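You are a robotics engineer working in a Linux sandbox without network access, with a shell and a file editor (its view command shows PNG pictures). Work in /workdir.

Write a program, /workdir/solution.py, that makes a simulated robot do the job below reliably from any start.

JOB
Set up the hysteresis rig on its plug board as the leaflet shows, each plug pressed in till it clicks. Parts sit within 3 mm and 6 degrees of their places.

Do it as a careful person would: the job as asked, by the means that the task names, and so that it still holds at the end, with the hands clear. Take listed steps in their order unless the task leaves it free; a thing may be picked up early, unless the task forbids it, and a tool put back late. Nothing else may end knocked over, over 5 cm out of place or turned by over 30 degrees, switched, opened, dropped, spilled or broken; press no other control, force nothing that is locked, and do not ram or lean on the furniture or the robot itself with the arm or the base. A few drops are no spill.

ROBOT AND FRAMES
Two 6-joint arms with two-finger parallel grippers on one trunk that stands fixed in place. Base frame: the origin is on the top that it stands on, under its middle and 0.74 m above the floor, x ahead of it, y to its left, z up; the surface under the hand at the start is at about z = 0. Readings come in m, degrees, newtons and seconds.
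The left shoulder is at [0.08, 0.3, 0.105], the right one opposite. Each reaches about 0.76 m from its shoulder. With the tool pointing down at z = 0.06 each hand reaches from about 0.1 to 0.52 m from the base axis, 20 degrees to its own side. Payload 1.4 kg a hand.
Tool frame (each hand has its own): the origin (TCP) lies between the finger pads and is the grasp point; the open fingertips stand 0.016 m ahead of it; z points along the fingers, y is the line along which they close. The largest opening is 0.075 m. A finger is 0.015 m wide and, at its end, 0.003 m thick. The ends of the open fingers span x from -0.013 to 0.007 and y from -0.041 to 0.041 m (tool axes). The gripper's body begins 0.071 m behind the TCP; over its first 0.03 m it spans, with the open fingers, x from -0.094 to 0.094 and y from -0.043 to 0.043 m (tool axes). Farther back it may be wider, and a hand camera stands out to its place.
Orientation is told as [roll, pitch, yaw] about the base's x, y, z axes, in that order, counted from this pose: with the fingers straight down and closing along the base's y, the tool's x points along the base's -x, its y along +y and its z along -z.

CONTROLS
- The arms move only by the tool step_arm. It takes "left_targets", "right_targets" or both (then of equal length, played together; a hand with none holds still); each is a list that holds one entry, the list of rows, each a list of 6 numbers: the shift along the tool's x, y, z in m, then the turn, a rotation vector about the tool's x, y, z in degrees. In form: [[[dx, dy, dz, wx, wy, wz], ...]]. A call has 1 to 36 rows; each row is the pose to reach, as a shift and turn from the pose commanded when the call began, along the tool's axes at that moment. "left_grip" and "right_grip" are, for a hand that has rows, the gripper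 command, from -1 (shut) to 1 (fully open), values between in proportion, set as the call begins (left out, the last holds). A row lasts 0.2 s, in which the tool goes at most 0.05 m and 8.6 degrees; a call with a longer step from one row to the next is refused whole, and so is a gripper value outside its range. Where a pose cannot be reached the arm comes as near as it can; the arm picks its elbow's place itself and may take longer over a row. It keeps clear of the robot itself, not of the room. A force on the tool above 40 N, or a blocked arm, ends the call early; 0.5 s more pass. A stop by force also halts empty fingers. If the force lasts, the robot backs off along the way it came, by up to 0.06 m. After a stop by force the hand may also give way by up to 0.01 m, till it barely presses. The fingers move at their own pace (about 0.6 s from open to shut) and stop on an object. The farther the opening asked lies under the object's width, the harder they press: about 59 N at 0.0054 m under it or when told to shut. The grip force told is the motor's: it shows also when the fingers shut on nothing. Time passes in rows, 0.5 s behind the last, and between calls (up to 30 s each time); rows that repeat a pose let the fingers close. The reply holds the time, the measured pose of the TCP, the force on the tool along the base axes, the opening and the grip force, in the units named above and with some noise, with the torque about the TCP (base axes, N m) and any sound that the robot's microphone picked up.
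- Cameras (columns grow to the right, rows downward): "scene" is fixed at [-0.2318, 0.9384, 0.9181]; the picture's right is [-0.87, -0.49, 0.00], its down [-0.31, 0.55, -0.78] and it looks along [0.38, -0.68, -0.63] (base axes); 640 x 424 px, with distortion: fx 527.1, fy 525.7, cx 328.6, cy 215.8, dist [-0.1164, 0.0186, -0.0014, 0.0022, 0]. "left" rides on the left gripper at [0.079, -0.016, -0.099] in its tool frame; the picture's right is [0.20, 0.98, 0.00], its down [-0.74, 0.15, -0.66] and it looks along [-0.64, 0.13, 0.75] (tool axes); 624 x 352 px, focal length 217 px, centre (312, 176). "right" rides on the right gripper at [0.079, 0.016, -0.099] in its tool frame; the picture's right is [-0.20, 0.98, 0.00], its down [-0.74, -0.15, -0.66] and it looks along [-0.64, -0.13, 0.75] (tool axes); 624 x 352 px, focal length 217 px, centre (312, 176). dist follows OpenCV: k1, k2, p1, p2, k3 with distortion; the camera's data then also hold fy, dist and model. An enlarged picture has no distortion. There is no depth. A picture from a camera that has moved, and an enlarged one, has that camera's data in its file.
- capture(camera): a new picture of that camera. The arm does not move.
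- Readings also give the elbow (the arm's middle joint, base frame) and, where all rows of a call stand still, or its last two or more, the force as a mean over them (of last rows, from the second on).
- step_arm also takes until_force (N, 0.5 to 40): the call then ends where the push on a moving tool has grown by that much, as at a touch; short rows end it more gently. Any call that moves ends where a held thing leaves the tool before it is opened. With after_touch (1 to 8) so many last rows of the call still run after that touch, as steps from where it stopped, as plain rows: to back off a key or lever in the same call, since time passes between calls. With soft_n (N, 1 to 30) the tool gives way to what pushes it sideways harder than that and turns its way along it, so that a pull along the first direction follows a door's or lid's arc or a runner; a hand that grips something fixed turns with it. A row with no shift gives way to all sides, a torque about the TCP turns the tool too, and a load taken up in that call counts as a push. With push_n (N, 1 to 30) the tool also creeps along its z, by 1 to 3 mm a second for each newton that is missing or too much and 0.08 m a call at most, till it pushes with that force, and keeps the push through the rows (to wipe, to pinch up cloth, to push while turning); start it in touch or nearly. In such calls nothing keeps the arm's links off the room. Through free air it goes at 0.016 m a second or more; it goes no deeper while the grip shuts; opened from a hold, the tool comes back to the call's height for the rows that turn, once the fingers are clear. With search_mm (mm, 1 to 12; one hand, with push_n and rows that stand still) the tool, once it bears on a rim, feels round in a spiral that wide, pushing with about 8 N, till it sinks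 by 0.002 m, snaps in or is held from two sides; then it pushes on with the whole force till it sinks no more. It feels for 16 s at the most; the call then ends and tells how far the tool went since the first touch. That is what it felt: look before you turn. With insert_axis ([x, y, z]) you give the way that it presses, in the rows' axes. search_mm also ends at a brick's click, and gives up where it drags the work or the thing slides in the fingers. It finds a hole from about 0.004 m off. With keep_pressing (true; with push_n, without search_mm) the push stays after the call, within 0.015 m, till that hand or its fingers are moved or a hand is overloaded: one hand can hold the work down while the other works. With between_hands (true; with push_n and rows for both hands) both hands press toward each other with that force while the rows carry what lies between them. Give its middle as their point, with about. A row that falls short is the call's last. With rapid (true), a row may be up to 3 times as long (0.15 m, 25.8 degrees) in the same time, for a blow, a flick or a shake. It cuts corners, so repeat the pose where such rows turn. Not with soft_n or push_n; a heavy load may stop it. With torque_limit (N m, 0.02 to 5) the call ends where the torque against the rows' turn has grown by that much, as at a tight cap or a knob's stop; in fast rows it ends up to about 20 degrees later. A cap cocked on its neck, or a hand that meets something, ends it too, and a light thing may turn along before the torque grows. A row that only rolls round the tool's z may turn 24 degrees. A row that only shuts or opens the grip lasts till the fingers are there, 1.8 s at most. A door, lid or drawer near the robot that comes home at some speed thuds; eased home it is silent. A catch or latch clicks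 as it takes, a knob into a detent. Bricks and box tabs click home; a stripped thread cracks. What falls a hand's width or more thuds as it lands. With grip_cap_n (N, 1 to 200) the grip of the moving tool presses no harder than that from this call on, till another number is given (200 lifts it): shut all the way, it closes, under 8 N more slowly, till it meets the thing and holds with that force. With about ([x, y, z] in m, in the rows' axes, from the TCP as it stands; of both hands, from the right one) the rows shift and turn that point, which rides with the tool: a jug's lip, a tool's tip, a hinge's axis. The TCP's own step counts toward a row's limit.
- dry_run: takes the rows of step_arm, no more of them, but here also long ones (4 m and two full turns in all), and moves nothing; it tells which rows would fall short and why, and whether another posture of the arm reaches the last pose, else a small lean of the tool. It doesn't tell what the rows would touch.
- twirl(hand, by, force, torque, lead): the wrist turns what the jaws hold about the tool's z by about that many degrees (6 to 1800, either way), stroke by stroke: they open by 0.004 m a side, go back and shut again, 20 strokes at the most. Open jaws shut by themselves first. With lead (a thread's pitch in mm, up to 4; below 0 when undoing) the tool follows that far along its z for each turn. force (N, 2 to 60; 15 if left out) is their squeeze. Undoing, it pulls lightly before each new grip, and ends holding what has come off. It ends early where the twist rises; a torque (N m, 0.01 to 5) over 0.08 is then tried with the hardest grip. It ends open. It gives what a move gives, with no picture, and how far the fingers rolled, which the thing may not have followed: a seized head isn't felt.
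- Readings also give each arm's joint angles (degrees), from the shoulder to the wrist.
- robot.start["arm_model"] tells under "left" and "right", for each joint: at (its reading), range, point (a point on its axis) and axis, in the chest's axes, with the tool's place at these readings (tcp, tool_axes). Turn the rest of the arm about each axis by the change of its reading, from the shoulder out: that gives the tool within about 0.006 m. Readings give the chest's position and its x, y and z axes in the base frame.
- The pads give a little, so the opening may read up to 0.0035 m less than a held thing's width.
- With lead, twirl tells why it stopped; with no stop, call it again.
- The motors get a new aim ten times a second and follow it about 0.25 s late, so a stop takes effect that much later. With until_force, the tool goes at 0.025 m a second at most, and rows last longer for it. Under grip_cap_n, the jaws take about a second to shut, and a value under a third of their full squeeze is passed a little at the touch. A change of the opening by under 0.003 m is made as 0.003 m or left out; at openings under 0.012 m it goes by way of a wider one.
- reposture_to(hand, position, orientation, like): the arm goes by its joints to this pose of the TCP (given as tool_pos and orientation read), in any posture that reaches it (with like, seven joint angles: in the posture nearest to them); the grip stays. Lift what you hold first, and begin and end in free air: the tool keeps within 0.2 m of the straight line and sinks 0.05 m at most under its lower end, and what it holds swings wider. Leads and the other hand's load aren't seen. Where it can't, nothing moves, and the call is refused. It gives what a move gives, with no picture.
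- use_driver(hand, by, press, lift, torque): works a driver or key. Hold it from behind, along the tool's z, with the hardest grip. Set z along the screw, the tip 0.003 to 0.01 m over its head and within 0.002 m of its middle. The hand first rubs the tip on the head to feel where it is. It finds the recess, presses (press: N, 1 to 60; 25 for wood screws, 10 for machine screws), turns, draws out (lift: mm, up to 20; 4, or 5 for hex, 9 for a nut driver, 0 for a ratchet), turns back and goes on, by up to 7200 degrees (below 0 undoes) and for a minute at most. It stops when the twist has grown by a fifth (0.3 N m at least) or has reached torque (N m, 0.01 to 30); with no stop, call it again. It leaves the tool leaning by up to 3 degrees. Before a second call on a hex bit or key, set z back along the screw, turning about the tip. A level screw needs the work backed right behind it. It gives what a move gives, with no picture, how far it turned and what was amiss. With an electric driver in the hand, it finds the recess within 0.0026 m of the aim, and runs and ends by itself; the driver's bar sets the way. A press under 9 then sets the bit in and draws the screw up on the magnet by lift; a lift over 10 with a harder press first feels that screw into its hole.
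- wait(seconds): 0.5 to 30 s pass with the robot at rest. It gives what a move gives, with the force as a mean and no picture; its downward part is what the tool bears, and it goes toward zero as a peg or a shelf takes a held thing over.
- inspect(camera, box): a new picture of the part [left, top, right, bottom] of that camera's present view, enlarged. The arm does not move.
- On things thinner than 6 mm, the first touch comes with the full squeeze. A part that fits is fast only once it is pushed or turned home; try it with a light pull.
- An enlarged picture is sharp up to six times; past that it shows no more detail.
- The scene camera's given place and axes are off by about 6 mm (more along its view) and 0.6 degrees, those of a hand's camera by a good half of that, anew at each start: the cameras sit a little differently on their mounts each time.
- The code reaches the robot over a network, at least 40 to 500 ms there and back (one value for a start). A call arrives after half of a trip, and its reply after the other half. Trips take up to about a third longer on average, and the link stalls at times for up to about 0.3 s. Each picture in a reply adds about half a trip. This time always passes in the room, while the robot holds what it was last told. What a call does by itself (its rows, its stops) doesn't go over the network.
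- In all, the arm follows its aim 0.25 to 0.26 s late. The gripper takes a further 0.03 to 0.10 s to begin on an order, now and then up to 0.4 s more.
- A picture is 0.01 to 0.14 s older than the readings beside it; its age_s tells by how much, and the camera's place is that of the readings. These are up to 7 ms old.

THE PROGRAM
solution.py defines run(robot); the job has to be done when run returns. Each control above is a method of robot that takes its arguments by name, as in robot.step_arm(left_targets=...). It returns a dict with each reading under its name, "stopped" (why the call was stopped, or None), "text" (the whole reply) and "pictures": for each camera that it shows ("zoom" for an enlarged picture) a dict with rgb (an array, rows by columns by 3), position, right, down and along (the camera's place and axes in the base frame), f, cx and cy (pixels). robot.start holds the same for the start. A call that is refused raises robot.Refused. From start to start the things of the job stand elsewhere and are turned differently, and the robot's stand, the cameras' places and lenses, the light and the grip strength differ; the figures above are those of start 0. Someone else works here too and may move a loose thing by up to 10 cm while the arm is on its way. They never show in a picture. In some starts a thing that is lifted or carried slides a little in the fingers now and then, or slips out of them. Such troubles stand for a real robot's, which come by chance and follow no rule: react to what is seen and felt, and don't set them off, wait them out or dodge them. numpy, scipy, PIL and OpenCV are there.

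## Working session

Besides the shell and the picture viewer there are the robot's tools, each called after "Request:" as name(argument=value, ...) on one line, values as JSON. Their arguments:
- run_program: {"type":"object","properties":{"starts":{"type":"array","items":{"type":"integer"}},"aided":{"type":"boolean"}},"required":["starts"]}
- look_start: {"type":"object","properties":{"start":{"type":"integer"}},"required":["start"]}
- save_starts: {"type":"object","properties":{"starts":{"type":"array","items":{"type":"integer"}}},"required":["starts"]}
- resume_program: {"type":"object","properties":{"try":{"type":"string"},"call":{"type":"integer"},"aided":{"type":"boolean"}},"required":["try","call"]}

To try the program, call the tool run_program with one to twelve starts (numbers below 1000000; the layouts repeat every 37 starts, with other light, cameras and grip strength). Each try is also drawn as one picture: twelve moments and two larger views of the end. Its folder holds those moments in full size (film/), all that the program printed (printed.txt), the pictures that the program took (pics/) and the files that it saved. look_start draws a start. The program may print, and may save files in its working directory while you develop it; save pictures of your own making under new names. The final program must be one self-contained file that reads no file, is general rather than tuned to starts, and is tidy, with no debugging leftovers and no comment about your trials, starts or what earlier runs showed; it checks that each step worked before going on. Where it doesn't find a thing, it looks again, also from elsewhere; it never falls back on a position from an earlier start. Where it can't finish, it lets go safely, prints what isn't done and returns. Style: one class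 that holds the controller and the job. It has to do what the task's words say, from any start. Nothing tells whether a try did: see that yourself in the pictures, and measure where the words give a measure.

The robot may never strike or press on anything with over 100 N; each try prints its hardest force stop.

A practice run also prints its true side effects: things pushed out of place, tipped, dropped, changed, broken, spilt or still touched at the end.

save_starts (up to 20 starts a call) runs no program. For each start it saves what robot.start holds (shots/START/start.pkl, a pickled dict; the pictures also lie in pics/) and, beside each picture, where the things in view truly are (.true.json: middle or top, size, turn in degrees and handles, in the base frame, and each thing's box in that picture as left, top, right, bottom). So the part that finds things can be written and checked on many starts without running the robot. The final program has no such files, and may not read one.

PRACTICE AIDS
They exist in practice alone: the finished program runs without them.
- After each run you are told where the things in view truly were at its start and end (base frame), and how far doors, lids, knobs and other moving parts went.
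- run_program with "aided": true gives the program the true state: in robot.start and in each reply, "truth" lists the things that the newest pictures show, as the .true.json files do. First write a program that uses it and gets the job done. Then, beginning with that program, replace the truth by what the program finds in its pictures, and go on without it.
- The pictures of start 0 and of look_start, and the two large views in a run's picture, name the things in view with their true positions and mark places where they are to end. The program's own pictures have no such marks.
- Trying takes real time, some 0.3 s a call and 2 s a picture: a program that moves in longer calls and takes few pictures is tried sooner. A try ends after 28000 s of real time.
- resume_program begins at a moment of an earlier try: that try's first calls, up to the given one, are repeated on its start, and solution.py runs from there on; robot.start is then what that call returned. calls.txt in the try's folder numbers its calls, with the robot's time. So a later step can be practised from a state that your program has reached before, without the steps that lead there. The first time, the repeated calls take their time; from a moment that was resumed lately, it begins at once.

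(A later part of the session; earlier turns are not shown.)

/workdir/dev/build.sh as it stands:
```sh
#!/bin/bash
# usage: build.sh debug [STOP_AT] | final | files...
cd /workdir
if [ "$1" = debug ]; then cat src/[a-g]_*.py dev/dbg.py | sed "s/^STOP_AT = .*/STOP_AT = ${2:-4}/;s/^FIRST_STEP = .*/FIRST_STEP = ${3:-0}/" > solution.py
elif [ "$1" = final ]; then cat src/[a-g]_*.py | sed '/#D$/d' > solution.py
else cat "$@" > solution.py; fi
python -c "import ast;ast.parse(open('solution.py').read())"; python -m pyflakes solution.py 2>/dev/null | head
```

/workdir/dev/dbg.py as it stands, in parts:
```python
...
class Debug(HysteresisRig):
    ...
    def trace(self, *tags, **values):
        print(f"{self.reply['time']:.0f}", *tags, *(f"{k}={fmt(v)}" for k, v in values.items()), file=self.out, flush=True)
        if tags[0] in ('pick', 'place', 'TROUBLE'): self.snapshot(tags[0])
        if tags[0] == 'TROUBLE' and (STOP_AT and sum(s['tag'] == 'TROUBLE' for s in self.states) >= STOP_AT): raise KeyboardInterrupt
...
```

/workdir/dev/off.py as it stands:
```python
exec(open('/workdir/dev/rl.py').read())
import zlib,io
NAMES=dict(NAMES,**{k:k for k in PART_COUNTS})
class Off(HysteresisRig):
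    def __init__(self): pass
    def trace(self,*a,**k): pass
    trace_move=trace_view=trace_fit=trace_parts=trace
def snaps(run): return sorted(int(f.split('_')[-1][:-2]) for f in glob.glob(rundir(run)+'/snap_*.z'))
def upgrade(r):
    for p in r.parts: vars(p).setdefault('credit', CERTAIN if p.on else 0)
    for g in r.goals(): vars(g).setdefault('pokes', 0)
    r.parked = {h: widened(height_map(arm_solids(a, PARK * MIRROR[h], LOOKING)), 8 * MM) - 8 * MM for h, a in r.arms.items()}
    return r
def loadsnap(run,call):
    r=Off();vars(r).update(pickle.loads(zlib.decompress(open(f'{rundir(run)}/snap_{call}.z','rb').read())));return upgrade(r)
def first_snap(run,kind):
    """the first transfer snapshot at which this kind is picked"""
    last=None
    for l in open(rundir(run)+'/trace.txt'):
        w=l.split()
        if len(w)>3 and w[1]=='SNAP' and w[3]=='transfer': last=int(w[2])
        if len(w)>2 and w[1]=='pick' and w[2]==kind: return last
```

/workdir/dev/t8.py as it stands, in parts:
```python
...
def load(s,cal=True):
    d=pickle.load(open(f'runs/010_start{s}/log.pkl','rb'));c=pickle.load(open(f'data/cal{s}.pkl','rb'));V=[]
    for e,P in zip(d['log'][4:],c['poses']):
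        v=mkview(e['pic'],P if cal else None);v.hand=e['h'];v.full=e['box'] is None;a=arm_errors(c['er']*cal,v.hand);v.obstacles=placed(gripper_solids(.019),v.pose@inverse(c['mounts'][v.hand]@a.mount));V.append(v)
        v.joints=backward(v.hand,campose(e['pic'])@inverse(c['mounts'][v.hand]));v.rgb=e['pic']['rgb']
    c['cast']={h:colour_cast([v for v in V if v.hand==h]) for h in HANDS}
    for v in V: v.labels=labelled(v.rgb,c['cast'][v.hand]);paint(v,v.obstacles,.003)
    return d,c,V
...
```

```bash
cd /workdir; cat src/e_find.py; sed -n 262,320p src/f_plan.py
```

```text
# ---------------------------------------------------------------- finding things

CELL = 0.004
SURE, DOUBTFUL = 0.47, 0.2
CERTAIN = 10  # The credit that settles at which end of a plug its pins are.
PART_COUNTS = {"core": 1, "yoke": 1, "red": 1, "blue": 1, "orange": 1, "yellow": 1, "green": 1, "white": 1, "link": 5}
LEVELS = (0.009, 0.02, 0.032, 0.044)
FLOOR_PLAN = np.moveaxis(np.mgrid[0.06:0.62:CELL, -0.66:0.66:CELL], 0, -1)
# White things beside the white board draw the first guess at its place aside.
NUDGES = sorted(itertools.product((0, -0.03, 0.03, -0.06, 0.06), (0, -0.03, 0.03)), key=np.linalg.norm)
CRADLE = cuboid(-55, 55, CRADLE_Y - 20, CRADLE_Y + 20, 0, 50)  # Its dark walls are easily taken for a plug.
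UPRIGHTS = np.array([np.eye(4), turn(1, 180), turn(1, 90), turn(1, -90), turn(0, 90), turn(0, -90)])


def tally(views, points, solids=(), paper=()):
    """How much the views see of each colour at each point; white that may be the paper behind it is kept apart."""
    counts = np.zeros((len(points), len(LABEL)), np.float32)
    for view in views:
        eye = view.pose[:3, 3]
        pixels, depth = project(view, carry(inverse(view.pose), points))
        label = labels_at(view, pixels)
        seen = np.flatnonzero((label != LABEL["unseen"]) & (depth > 0.05) & (depth < 0.7))
        seen = seen[~hidden(eye, points[seen], solids)]
        white = seen[label[seen] == LABEL["white"]]
        label[white[hidden(eye, 3 * points[white] - 2 * eye, paper, 4 * MM)]] = LABEL["paper"]
        counts[seen, label[seen]] += np.minimum(view.f / depth[seen] / 1200, 1)
    return counts


def slab_guesses(views, name, planes, yaws):
    """The likeliest places of a flat, plain rectangle whose top lies in one of the planes, best first."""
    cell, half, top = 0.007, SHAPES[name].half[:2], SHAPES[name].solids[0].corners[:, 2].max()
    grid = np.moveaxis(np.mgrid[-0.75:0.75:cell, -0.75:0.75:cell, 0:1], 0, -1)[:, :, 0]
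    patch = np.moveaxis(np.mgrid[-40:41, -40:41, 0:1], 0, -1)[:, :, 0] * cell
    guesses = []
    for plane in planes:
        counts = tally(views, carry(plane, grid.reshape(-1, 3)))
        evidence = (counts[:, SHAPES[name].colours[0]] - counts[:, LABEL["table"]]) / (counts.sum(1) + 0.2)
        for yaw in yaws:
            beyond = (abs(carry(turn(2, -yaw), patch)[..., :2]) - half).max(2)
            template = np.where(beyond < 0, 1.0, -1.5 * (beyond < 0.028)) / (beyond < 0).sum()
            score = cv2.filter2D(evidence.reshape(grid.shape[:2]), -1, template, borderType=cv2.BORDER_CONSTANT)
            if name == "leaflet":
                score[:, abs(grid[0, :, 1]) > 0.01] = -9
            for i, j in np.argwhere((score == cv2.dilate(score, np.ones((15, 15)))) & (score > 0.2)):
                guesses.append((score[i, j], plane @ shift(*grid[i, j]) @ turn(2, yaw) @ shift(z=-top)))
    kept = []
    for _, pose in sorted(guesses, key=lambda guess: -guess[0]):
        if pose[0, 3] < (0.75 if name == "leaflet" else 0.5) and all(apart(pose, other)[0] > 0.12 for other in kept):
            kept.append(pose)
    return kept


def solids_of(slabs, parts):
    return ([solid for name, pose in slabs.items() for solid in placed(SHAPES[name].solids, pose)]
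            + [solid for part in parts for solid in placed(SHAPES[part.kind].solids, part.pose)])


def colour_map(views, slabs, parts):
    """For every cell of the table at a few heights: the share of the views that see each colour, and how little is seen."""
    paper = placed(SHAPES["board"].solids[:1], slabs["board"]) + placed(SHAPES["leaflet"].solids, slabs["leaflet"])
    points = np.concatenate([np.c_[FLOOR_PLAN.reshape(-1, 2), np.full(FLOOR_PLAN.size // 2, z)] for z in LEVELS])
    counts = tally(views, points, solids_of(slabs, parts), paper)
    total = counts.sum(1, keepdims=True) + 0.25
    shares = counts / total
    shares[:, LABEL["white"]] = counts[:, LABEL["white"]] / (total[:, 0] - 0.8 * counts[:, LABEL["paper"]])
    x, _, z = carry(inverse(slabs["leaflet"]), points).T
    free = ((abs(x) > 0.23) | (z > -0.015)) & (clearance(points, FIXTURES) > 0)
    unseen = (free & (clearance(points, solids_of(slabs, parts)) > 0)) / total[:, 0].astype(float) ** 2
    return Record(points=points, shares=shares * free[:, None], unseen=unseen / unseen.sum())


def spots(colours, kind, taken):
    """The places where the colours suggest a part of this kind, likeliest first."""
    share = colours.shares[:, SHAPES[kind].colours[0]].copy()
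    likely = np.flatnonzero(share > 0.2)
    if len(likely):
        share[likely[clearance(colours.points[likely], taken) < 4 * MM]] = 0
    share = share.reshape(len(LEVELS), *FLOOR_PLAN.shape[:2])
    size = SHAPES[kind].half.max() / CELL
    plan = np.minimum(share.max(0) / 0.8, 1) ** 3
    inner, outer = cv2.GaussianBlur(plan, (0, 0), 0.55 * size), cv2.GaussianBlur(plan, (0, 0), 1.6 * size)
    score = inner - 1.3 * outer
    found = []
    for i, j in np.argwhere((score == cv2.dilate(score, np.ones((7, 7)))) & (score > 0.04)):
        column = share[:, max(i - 3, 0):i + 4, max(j - 3, 0):j + 4].sum((1, 2)) ** 4
        found.append((score[i, j], np.r_[FLOOR_PLAN[i, j], column @ LEVELS / (column.sum() + 1e-9)]))
    return [spot for _, spot in sorted(found, key=lambda entry: -entry[0])]


def best_views(views, point, solids, count):
    """The sharpest views of a point, each from another side."""
    ranked = []
    for view in views:
        pixel, depth = project(view, carry(inverse(view.pose), point[None]))
        if (0.06 < depth[0] < 0.7 and in_picture(view, pixel, 0.012 * view.f / depth[0])[0]
                and labels_at(view, pixel)[0] != LABEL["unseen"]
                and not hidden(view.pose[:3, 3], point[None], solids, 0, 0.012)[0]):
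            ranked.append((view.f / depth[0], view))
    chosen = []
    for _, view in sorted(ranked, key=lambda entry: -entry[0]):
        if all(np.linalg.norm(view.pose[:3, 3] - other.pose[:3, 3]) > 0.01 for other in chosen):
            chosen.append(view)
    return chosen[:count]


def ground_height(points, slabs):
    """The height of what lies under each point; the slabs' sides are taken as steep slopes."""
    height = np.zeros(points.shape[:-1])
    for name, top in (("tray", TRAY_TOP), ("block", BLOCK_TOP), ("board", BOARD_TOP)):
        inside = (SHAPES[name].half[:2] - abs(carry(inverse(slabs[name]), points)[..., :2])).min(-1)
        height = np.maximum(height, np.minimum(2 * (inside - 1.5 * MM), top * MM))
    return height


def plug_seats(slabs):
    """The poses of plugs pressed into the block's sockets and into the board's, each with the slab's name."""
    return [(name, slabs[name] @ shift(x * MM, y * MM, top * MM))
            for name, top, sockets in (("block", BLOCK_TOP, BLOCK_SOCKETS), ("board", BOARD_TOP, sum(SOCKETS.values(), [])))
            for x, y in sockets]


def unsteadiness(shape, pose, solids):
    """By how many millimetres a loose part in this pose would float, cut into something or overhang its support."""
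    points = carry(pose, shape.skin)
    gaps = np.minimum(clearance(points, solids), points[:, 2])
    touching = points[gaps < max(gaps.min(), 0) + 2.5 * MM] - carry(pose, shape.middle[None])
    overhanging = -(touching @ turn(2, np.arange(0, 360, 15))[:, :3, 0].T).max(0).min()
    return (max(abs(gaps.min()) - 1.5 * MM, 0) + max(overhanging - 2 * MM, 0)) / MM


def lookalikes(kind, pose):
    """Other poses in which the part fills much the same space."""
    middle = SHAPES[kind].middle
    turns = [turn(0, 180)] + [turn(0, 90), turn(0, -90)] * (kind in SOCKETS)
    if kind == "core":
        turns += [turn(1, 90), turn(1, -90)]
    return [pose @ shift(*middle) @ change @ shift(*-middle) for change in turns]


def weigh_ends(view, plug, pose, obstacles):
    """Adds to a plug's credit how much better it explains the view in this pose than turned end for end."""
    if plug.kind in SOCKETS and plug.credit < CERTAIN:
        shape = SHAPES[plug.kind]
        fits = [fit([lit_for(view, shape)], shape, trial, stiffness(0.3, 0.5), (1.5, 1), obstacles)
                for trial in (pose, lookalikes(plug.kind, pose)[0])]
        own, other = (found.score * (found.count + 5) - 0.3 * found.count for found in fits)
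        plug.credit += np.clip(own - other, -4.5, 4.5)


def recognise(views, kind, spot, slabs, solids, rng, hints=()):
    """The pose near this spot in which a part of this kind explains the pictures best, or None."""
    shape = SHAPES[kind]
    views = [lit_for(view, shape) for view in best_views(views, spot, solids, 6)]
    if len(views) < 2:
        return None
    near = [s for s in solids if clearance(spot[None], [s])[0] < 0.05 or kind not in SOCKETS]
    own = np.isin(np.arange(len(LABEL)), [shape.colours[0], LABEL["unseen"]])
    on_white = kind == "white" and ground_height(spot[None], slabs)[0] > (BOARD_TOP - 1) * MM
    distances = []
    for view in views:
        size = 2 * round(0.002 * view.f / np.linalg.norm(view.pose[:3, 3] - spot)) + 1
        inside = cv2.morphologyEx(own[view.labels].astype(np.uint8), cv2.MORPH_CLOSE, np.ones((size, size), np.uint8))
        distances.append(np.pad(cv2.distanceTransform(1 - inside, cv2.DIST_L2, 3)[1:-1, 1:-1], 1))

    def mismatch(poses):
        """How badly the part would match the patch of its colour in the pictures: about 0 at best."""
        inner, outer, costs = carry(poses, shape.inner), carry(poses, shape.outer), []
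        for view, distance in zip(views, distances):
            beyond = []
            for points in (inner, outer):
                pixels, depth = project(view, carry(inverse(view.pose), points))
                beyond.append(np.clip((sample(distance, pixels) - 1) * depth / view.f / (3 * MM), 0, 1))
            out = beyond[0] > 0.25
            beyond[0][out] = np.where(hidden(view.pose[:3, 3], inner[out], near), 0.25, beyond[0][out])
            costs.append(beyond[0].mean(1) + (0.05 if on_white else 0.6) * np.maximum(0.55 - beyond[1].mean(1), -0.05))
        return np.mean(np.sort(costs, axis=0)[:max(2, len(views) - 1)], axis=0)

    def scattered(poses, millimetres, yaw, tilt):
        """The poses shaken by about so much, and set down on the ground."""
        change = turn(2, rng.normal(0, yaw, len(poses)))
        for axis in (0, 1):
            change = change @ turn(axis, rng.normal(0, tilt, len(poses)) * (rng.random(len(poses)) < 0.5))
        middles = carry(poses, shape.middle[None])[:, 0]
        poses = change @ poses
        poses[:, :3, 3] += middles + rng.normal(0, millimetres * MM, middles.shape) - carry(poses, shape.middle[None])[:, 0]
        points = carry(poses, shape.outline)
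        poses[:, 2, 3] += (ground_height(points, slabs) - points[..., 2]).max(1)
        return poses

    def distinct(poses, count):
        kept, outlines = [], []
        for pose in poses[np.argsort(mismatch(poses))[:400]]:
            outline = carry(pose, shape.outline)
            gaps = (np.linalg.norm(outline[::4, None] - other, axis=2).min(1).max() for other in outlines)
            if len(kept) < count and all(gap > 9 * MM for gap in gaps):
                kept.append(pose)
                outlines.append(outline)
        return np.array(kept)

    def tried(pose):
        found = fit(views, shape, pose, stiffness(3, 6), (4, 2.5, 1.5, 1), solids, stiffness(0.5, 0.3))
        misfit = mismatch(found.pose[None])[0] + min(unsteadiness(shape, found.pose, solids) / 25, 0.3)
        cradled = kind != "core" and clearance(carry(inverse(slabs["board"]) @ found.pose, shape.middle[None]), [CRADLE])[0] < 0
        found.kind, found.on, found.merit, found.credit = kind, None, found.score - misfit - 0.25 * cradled, 0
        found.evidence = (found.merit - 0.15) * found.count ** 0.5
        return found

    count = 2400
    tilts = rng.normal(0, np.where(np.arange(count) % 2, 3, 35))
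    starts = (shift(*spot) @ turn(2, rng.uniform(0, 360, count)) @ turn(0, tilts) @ turn(2, 90 * rng.integers(0, 2, count))
              @ UPRIGHTS[rng.integers(0, 6, count)] @ shift(*-shape.middle))
    spread = 4 if kind in SOCKETS else 9
    poses = distinct(scattered(starts, spread, 0, 0), 12)
    for size, count in ((1, 8), (0.5, 5)):
        poses = distinct(np.r_[poses, scattered(np.repeat(poses, 60, 0), size * spread * 0.6, size * 12, size * 12)], count)
    best = max(map(tried, [*poses, *hints]), key=lambda trial: trial.evidence)
    others = [best.pose] + lookalikes(kind, best.pose) if best.merit > 0 else []
    return max([best, *map(tried, others)], key=lambda trial: trial.evidence)


def seated_plug(views, name, seat, solids):
    """The plug that the pictures show in this socket, or None."""
    inside = carry(seat, np.mgrid[-4:5:8, -12:13:6, 16:25:8].reshape(3, -1).T * MM)
    counts = tally(views, inside, solids).sum(0)
    kind = max(SOCKETS, key=lambda kind: counts[SHAPES[kind].colours[0]])
    if counts[SHAPES[kind].colours[0]] < 0.3 * counts.sum():
        return None
    views = best_views(views, inside.mean(0), solids, 6)
    found = fit(views, SHAPES[kind], seat, stiffness(0.4, 0.7), (3, 2, 1), solids, stiffness(0.7, 0.3))
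    found.kind, found.on, found.merit, found.credit = kind, name, found.score + 0.1, CERTAIN
    return found if found.score > 0.42 else None


def find_parts(views, colours, slabs, known, former, rng):
    """The parts that the pictures show besides the known ones; they are sought first where they formerly were."""
    def lacking(kind):
        return PART_COUNTS[kind] - sum(thing.kind == kind for thing in known + sure)

    def is_new(thing, others):
        return all(np.linalg.norm(middle_of(thing) - middle_of(other)) > 0.017 for other in known + others)

    def likeliest():
        """The sure things, and the best of the doubtful ones as far as some are lacking."""
        chosen = list(sure)
        for thing in sorted(doubtful, key=lambda thing: -thing.merit):
            if sum(other.kind == thing.kind for other in known + chosen) < PART_COUNTS[thing.kind] and is_new(thing, chosen):
                chosen.append(thing)
        return chosen

    def solids_for(kind):
        return solids_of(slabs, known + [thing for thing in likeliest() if thing.kind != kind or thing.merit > SURE])

    def seek(kind, spot, hints=()):
        thing = recognise(views, kind, spot, slabs, solids_for(kind), rng, hints) if lacking(kind) > 0 else None
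        if thing and thing.merit > DOUBTFUL and is_new(thing, sure):
            (sure if thing.merit > SURE else doubtful).append(thing)

    sure, doubtful = [], []
    for name, seat in plug_seats(slabs):
        if all(apart(seat, thing.pose)[0] > 0.02 for thing in known):
            plug = seated_plug(views, name, seat, solids_of(slabs, known + sure))
            if plug and lacking(plug.kind) > 0:
                sure.append(plug)
    for old in former:
        if is_new(old, sure):
            seek(old.kind, middle_of(old), [old.pose])
    for attempt, kind in itertools.product(range(3), PART_COUNTS):
        for spot in spots(colours, kind, solids_for(kind))[:lacking(kind) + 3 + attempt] if lacking(kind) > 0 else ():
            seek(kind, spot)
    return likeliest()


def middle_of(thing):
    return carry(thing.pose, SHAPES[thing.kind].middle[None])[0]


def settled(kind, pose, slabs):
    """The pose set level on the ground if it nearly is; a coil counts as upright whichever end is up."""
    shape = SHAPES[kind]
    if kind in COILS and pose[2, 2] < -0.7:
        pose = pose @ turn(0, 180)
    axis = abs(pose[2, :3]).argmax()
    lean = np.cross(pose[2, :3], np.eye(3)[axis] * np.sign(pose[2, axis]))
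    righting = pose_of(np.r_[0, 0, 0, -unit(lean) * np.arcsin(np.linalg.norm(lean))])
    level = pose @ shift(*shape.middle) @ righting @ shift(*-shape.middle)
    points = carry(level, shape.outline)
    lowest = points[points[:, 2] < points[:, 2].min() + 2 * MM]
    ground = ground_height(lowest, slabs)
    rise = np.median(ground) - points[:, 2].min()
    if np.linalg.norm(lean) > 0.14 or abs(rise) > 4 * MM or (abs(ground - np.median(ground)) > MM).mean() > 0.2:
        return pose
    return shift(z=rise) @ level




def on_free_ground(kind, heights, poses):
    """Those of the poses that have flat, free ground under and round them, set down on it."""
    shape = SHAPES[kind]
    low, high = shape.outline.min(0) - 8 * MM, shape.outline.max(0) + 8 * MM
    around = low + np.mgrid[0:1:7j, 0:1:7j, 0:1:7j].reshape(3, -1).T * (high - low)
    poses = np.array([pose for pose in poses if np.ptp(heights_at(heights, carry(pose, around))) < 0.1 * MM]).reshape(-1, 4, 4)
    ground = heights_at(heights, carry(poses, shape.middle[None]))[:, 0]
    poses[:, 2, 3] += ground - carry(poses, shape.outline)[..., 2].min(1)
    return list(poses[np.isin((ground / MM).round(), (0, TRAY_TOP, BOARD_TOP))])


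def costs_to_go(costs, places):
    """The least cost of the transfers to a goal: once a part has come to each place, and once it is held in each grasp."""
    extra = np.array([place.extra for place in places])
    arrived = np.where([place.goal is not None for place in places], 0, np.inf)
    for _ in range(4):
        arrived = np.minimum(arrived, extra + (costs + (costs + arrived[:, None]).min(0)).min(1))
    return arrived, (costs + arrived[:, None]).min(0)


# ---------------------------------------------------------------- feeling for a seat

GIVE = np.array([0.16, 0.16, 0.16, 4.5, 4.5, 4.5])  # How far each joint yields, in degrees for a newton metre.
FLEX = 0.17 * MM  # How far the links bend for a newton, unseen by the readings.
# A close fit is a corner of the mating faces, 1 if the part is the peg or -1 if it is the hole, and its two tilts.
FITS = {"core": ((44, 10, 0), 1, (2, 8)), "yoke": ((44, 10, -7), -1, (2, 8)), **dict.fromkeys(COILS, ((10, 10, -20), -1, (7, 7)))}
# A stage is that corner's shift towards its two walls and above the rim, the share left of each tilt, and two pushes.
STAGES = np.array([(-5, -5, 7, 1, 1, 0, 0), (-5, -5, -5, 1, 1, 0, 0), (3, -5, -5, 1, 1, 5, 0), (2, -5, -5.5, 0, 1, 4, 0),
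                   (0, 3, -6, 0, 1, 0, 5), (0, 2, -7, 0, 0, 0, 4)])


def pushing(hand, joints, force):
    """The joint angles to send for the tool to push with this force while it stands at these."""
    levers = (forward(hand, joints + 0.01 * np.eye(6)) - forward(hand, joints))[:, :3, 3] / (0.01 * DEG)
    return np.clip(joints + GIVE * (levers @ force), np.minimum(joints, JOINT_LOW), np.maximum(joints, JOINT_HIGH))


def tipped_way(arm, kind, seat, grasp, signs):
    """The joint angles, stage by stage, that tip one corner of a part into its seat, slide it home and right it."""
    corner, inward, tilts = FITS[kind]
    corner, rows = np.array(corner) * (*signs, 1) * MM, []
    for stage in STAGES:
        along, across = tilts * stage[3:5] * signs
        pose = (seat @ shift(*corner + np.r_[inward * stage[:2] * signs, stage[2]] * MM) @ shift(z=ENTRY[kind])
                @ turn(0, -across) @ turn(1, along) @ shift(*-corner))
        rows.append(pushing(arm.hand, joints_for(arm, pose @ grasp), seat[:3, :2] @ (inward * stage[5:] * signs)))
    return np.array(rows)


def between_pads(grasp, planned):
    """The grasp as the shut fingers make it: it differs from the planned one only within the plane of the pads."""
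    return planned @ pose_of(twist_of(inverse(planned) @ grasp) * (1, 0, 1, 0, 1, 0))


def offset_of(pose):
    """The sideways part of a small displacement: x and y in millimetres, yaw in degrees."""
    return twist_of(pose)[[0, 1, 5]] / (MM, MM, DEG)
```

```bash
cd /workdir; export OMP_NUM_THREADS=1; cat > dev/z7.py <<'E'
import glob,pickle,re,os,numpy as np,collections
n=0;picks=collections.Counter()
for d in sorted(glob.glob('/workdir/runs/03[5-9]_*')+glob.glob('/workdir/runs/04*')+glob.glob('/workdir/runs/05*')):
    if not os.path.exists(d+'/log.pkl') or not os.path.exists(d+'/trace.txt'): continue
    n+=1;kind=None;ev=[]
    for l in open(d+'/trace.txt'):
        w=l.split()
        if len(w)>2 and w[1]=='pick': kind=w[2];picks[kind]+=1
        if len(w)>2 and w[1]=='TROUBLE' and ('left the tool' in l or 'not show in the fingers' in l): ev.append((float(w[0]),kind))
    if ev:
        try: S=pickle.load(open(d+'/log.pkl','rb'))['states']
        except Exception as e: continue
        for t,k in ev:
            before=[s for s in S if s['time']<=t+1 and s['tag']=='TROUBLE'][-1]
            after=[s for s in S if s['time']>t+5 and s['tag']=='parts']
            if not after: print(os.path.basename(d),t,k,'-');continue
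            others=[p['pose'][:3,3] for p in before['parts'] if not p['held']]
            new=[p for p in after[0]['parts'] if p['kind']==k and all(np.linalg.norm(p['pose'][:3,3]-o)>.012 for o in others)]
            print(os.path.basename(d),t,k,[((p['pose'][:3,3]*1000).round().tolist(),p['pose'][2,:3].round(1).tolist()) for p in new])
print(n,picks)
E
python dev/z7.py; cat dev/t21.py
```

```text
037_start8 858.0 red [([344.0, 199.0, 22.0], [-0.0, -1.0, -0.0])]
038_start24 704.0 red [([404.0, 331.0, 20.0], [0.0, 0.0, 1.0])]
041_start15 253.0 link [([401.0, -475.0, 9.0], [-1.0, 0.0, -0.0])]
041_start15 939.0 core [([358.0, 289.0, 8.0], [-0.0, -0.0, 1.0])]
041_start15 1088.0 red [([230.0, 388.0, 26.0], [-0.2, -0.1, 1.0])]
047_start65 915.0 red [([304.0, 354.0, 28.0], [0.0, -0.0, 1.0])]
047_start66 1286.0 yoke [([229.0, 27.0, 7.0], [0.0, 0.0, 1.0])]
047_start66 1436.0 yoke [([229.0, 26.0, 7.0], [0.0, -0.0, 1.0])]
047_start88 873.0 yellow [([338.0, -107.0, 18.0], [0.0, 1.0, -0.0])]
050_start124 870.0 blue [([442.0, 304.0, 22.0], [-0.0, 1.0, -0.0])]
050_start125 399.0 link [([285.0, -123.0, 9.0], [1.0, -0.0, 0.0])]
83 Counter({'link': 605, 'yellow': 141, 'white': 131, 'green': 114, 'orange': 112, 'core': 88, 'red': 82, 'yoke': 81, 'blue': 80})
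exec(open('/workdir/dev/off.py').read())
# drop a part at random and see whether there is a plan
kind=sys.argv[1];rng=np.random.default_rng(int(sys.argv[2]));runs=['035_start0','035_start1','035_start3','037_start9','037_start10','037_start13','037_start15','037_start18','037_start8','034_start2','034_start6']
for it in range(int(sys.argv[3])):
    run=runs[it%len(runs)];c=first_snap(run,kind)
    if c is None: continue
    r=loadsnap(run,c);r.shunned=[];r.stations={};part=next(p for p in r.loose_parts() if p.kind==kind);goal=next(g for g in r.goals() if g.kind==kind and not g.part)
    a,b=middle_of(part),(r.slabs['board']@goal.pose)[:3,3];h=r.heights(part);sh=SHAPES[kind]
    while True:
        up=rng.choice([1,2,3,4,5] if kind in SOCKETS else [0,1,4,5] if kind in('core','yoke') else [0,2,3,4,5])
        pose=turn(2,rng.uniform(0,360))@UPRIGHTS[up]@shift(*-sh.middle);pose[:2,3]+=(a+rng.random()*(b-a))[:2]+rng.normal(0,.03,2)
        pts=carry(pose,sh.skin);cells=((pts[:,:2]-MAP_LOW)/MM).astype(int);g=np.maximum(h,r.cloth)[cells[:,0],cells[:,1]]
        if np.ptp(g)<1e-4 and g[0]<.027: pose[2,3]+=g[0]-pts[:,2].min();break
    part.pose,part.on=pose,None;t=time.time();near=clearance(carry(pose,sh.skin)[carry(pose,sh.skin)[:,2]>g[0]+.006],solids_of({},r.standing(part))).min()
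    try: p=r.best_plan([goal]);res=f'{p.cost:.1f} {p.hand[0]}' if p else 'NONE'
    except RuntimeError as e: res='NONE'
    print(run[-7:],kind,'up',up,(middle_of(part)*1000).round().astype(int),f'near {min(near,.03)*1000:.0f}',res,f'{time.time()-t:.0f}s',flush=True)
```

```bash
cd /workdir; bash dev/build.sh final; cp solution.py old/solution_051.py; python - <<'E'
import numpy as np
rng=np.random.default_rng()
lay=rng.permutation(37);s=[int(l+37*rng.integers(10,27000)) for l in lay]
print(s[:12]);print(s[12:24]);print(s[24:36],s[36:]);print([x%37 for x in s])
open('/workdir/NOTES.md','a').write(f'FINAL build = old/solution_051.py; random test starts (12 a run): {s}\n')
E
grep -c "" solution.py; grep -n "self.trace\|#D" solution.py
```

```text
[652831, 341088, 772998, 396373, 676888, 486826, 612764, 435139, 941446, 284909, 628730, 297044]
[199293, 645280, 547753, 17033, 557367, 699343, 286992, 995890, 65935, 512225, 749243, 746602]
[66109, 762232, 970068, 649058, 165707, 173148, 470356, 887330, 381424, 959174, 462376, 852901] [436134]
[3, 22, 31, 29, 10, 17, 7, 19, 18, 9, 26, 8, 11, 0, 5, 13, 36, 6, 20, 35, 1, 34, 30, 16, 27, 32, 2, 4, 21, 25, 12, 33, 28, 23, 24, 14, 15]
2160
```

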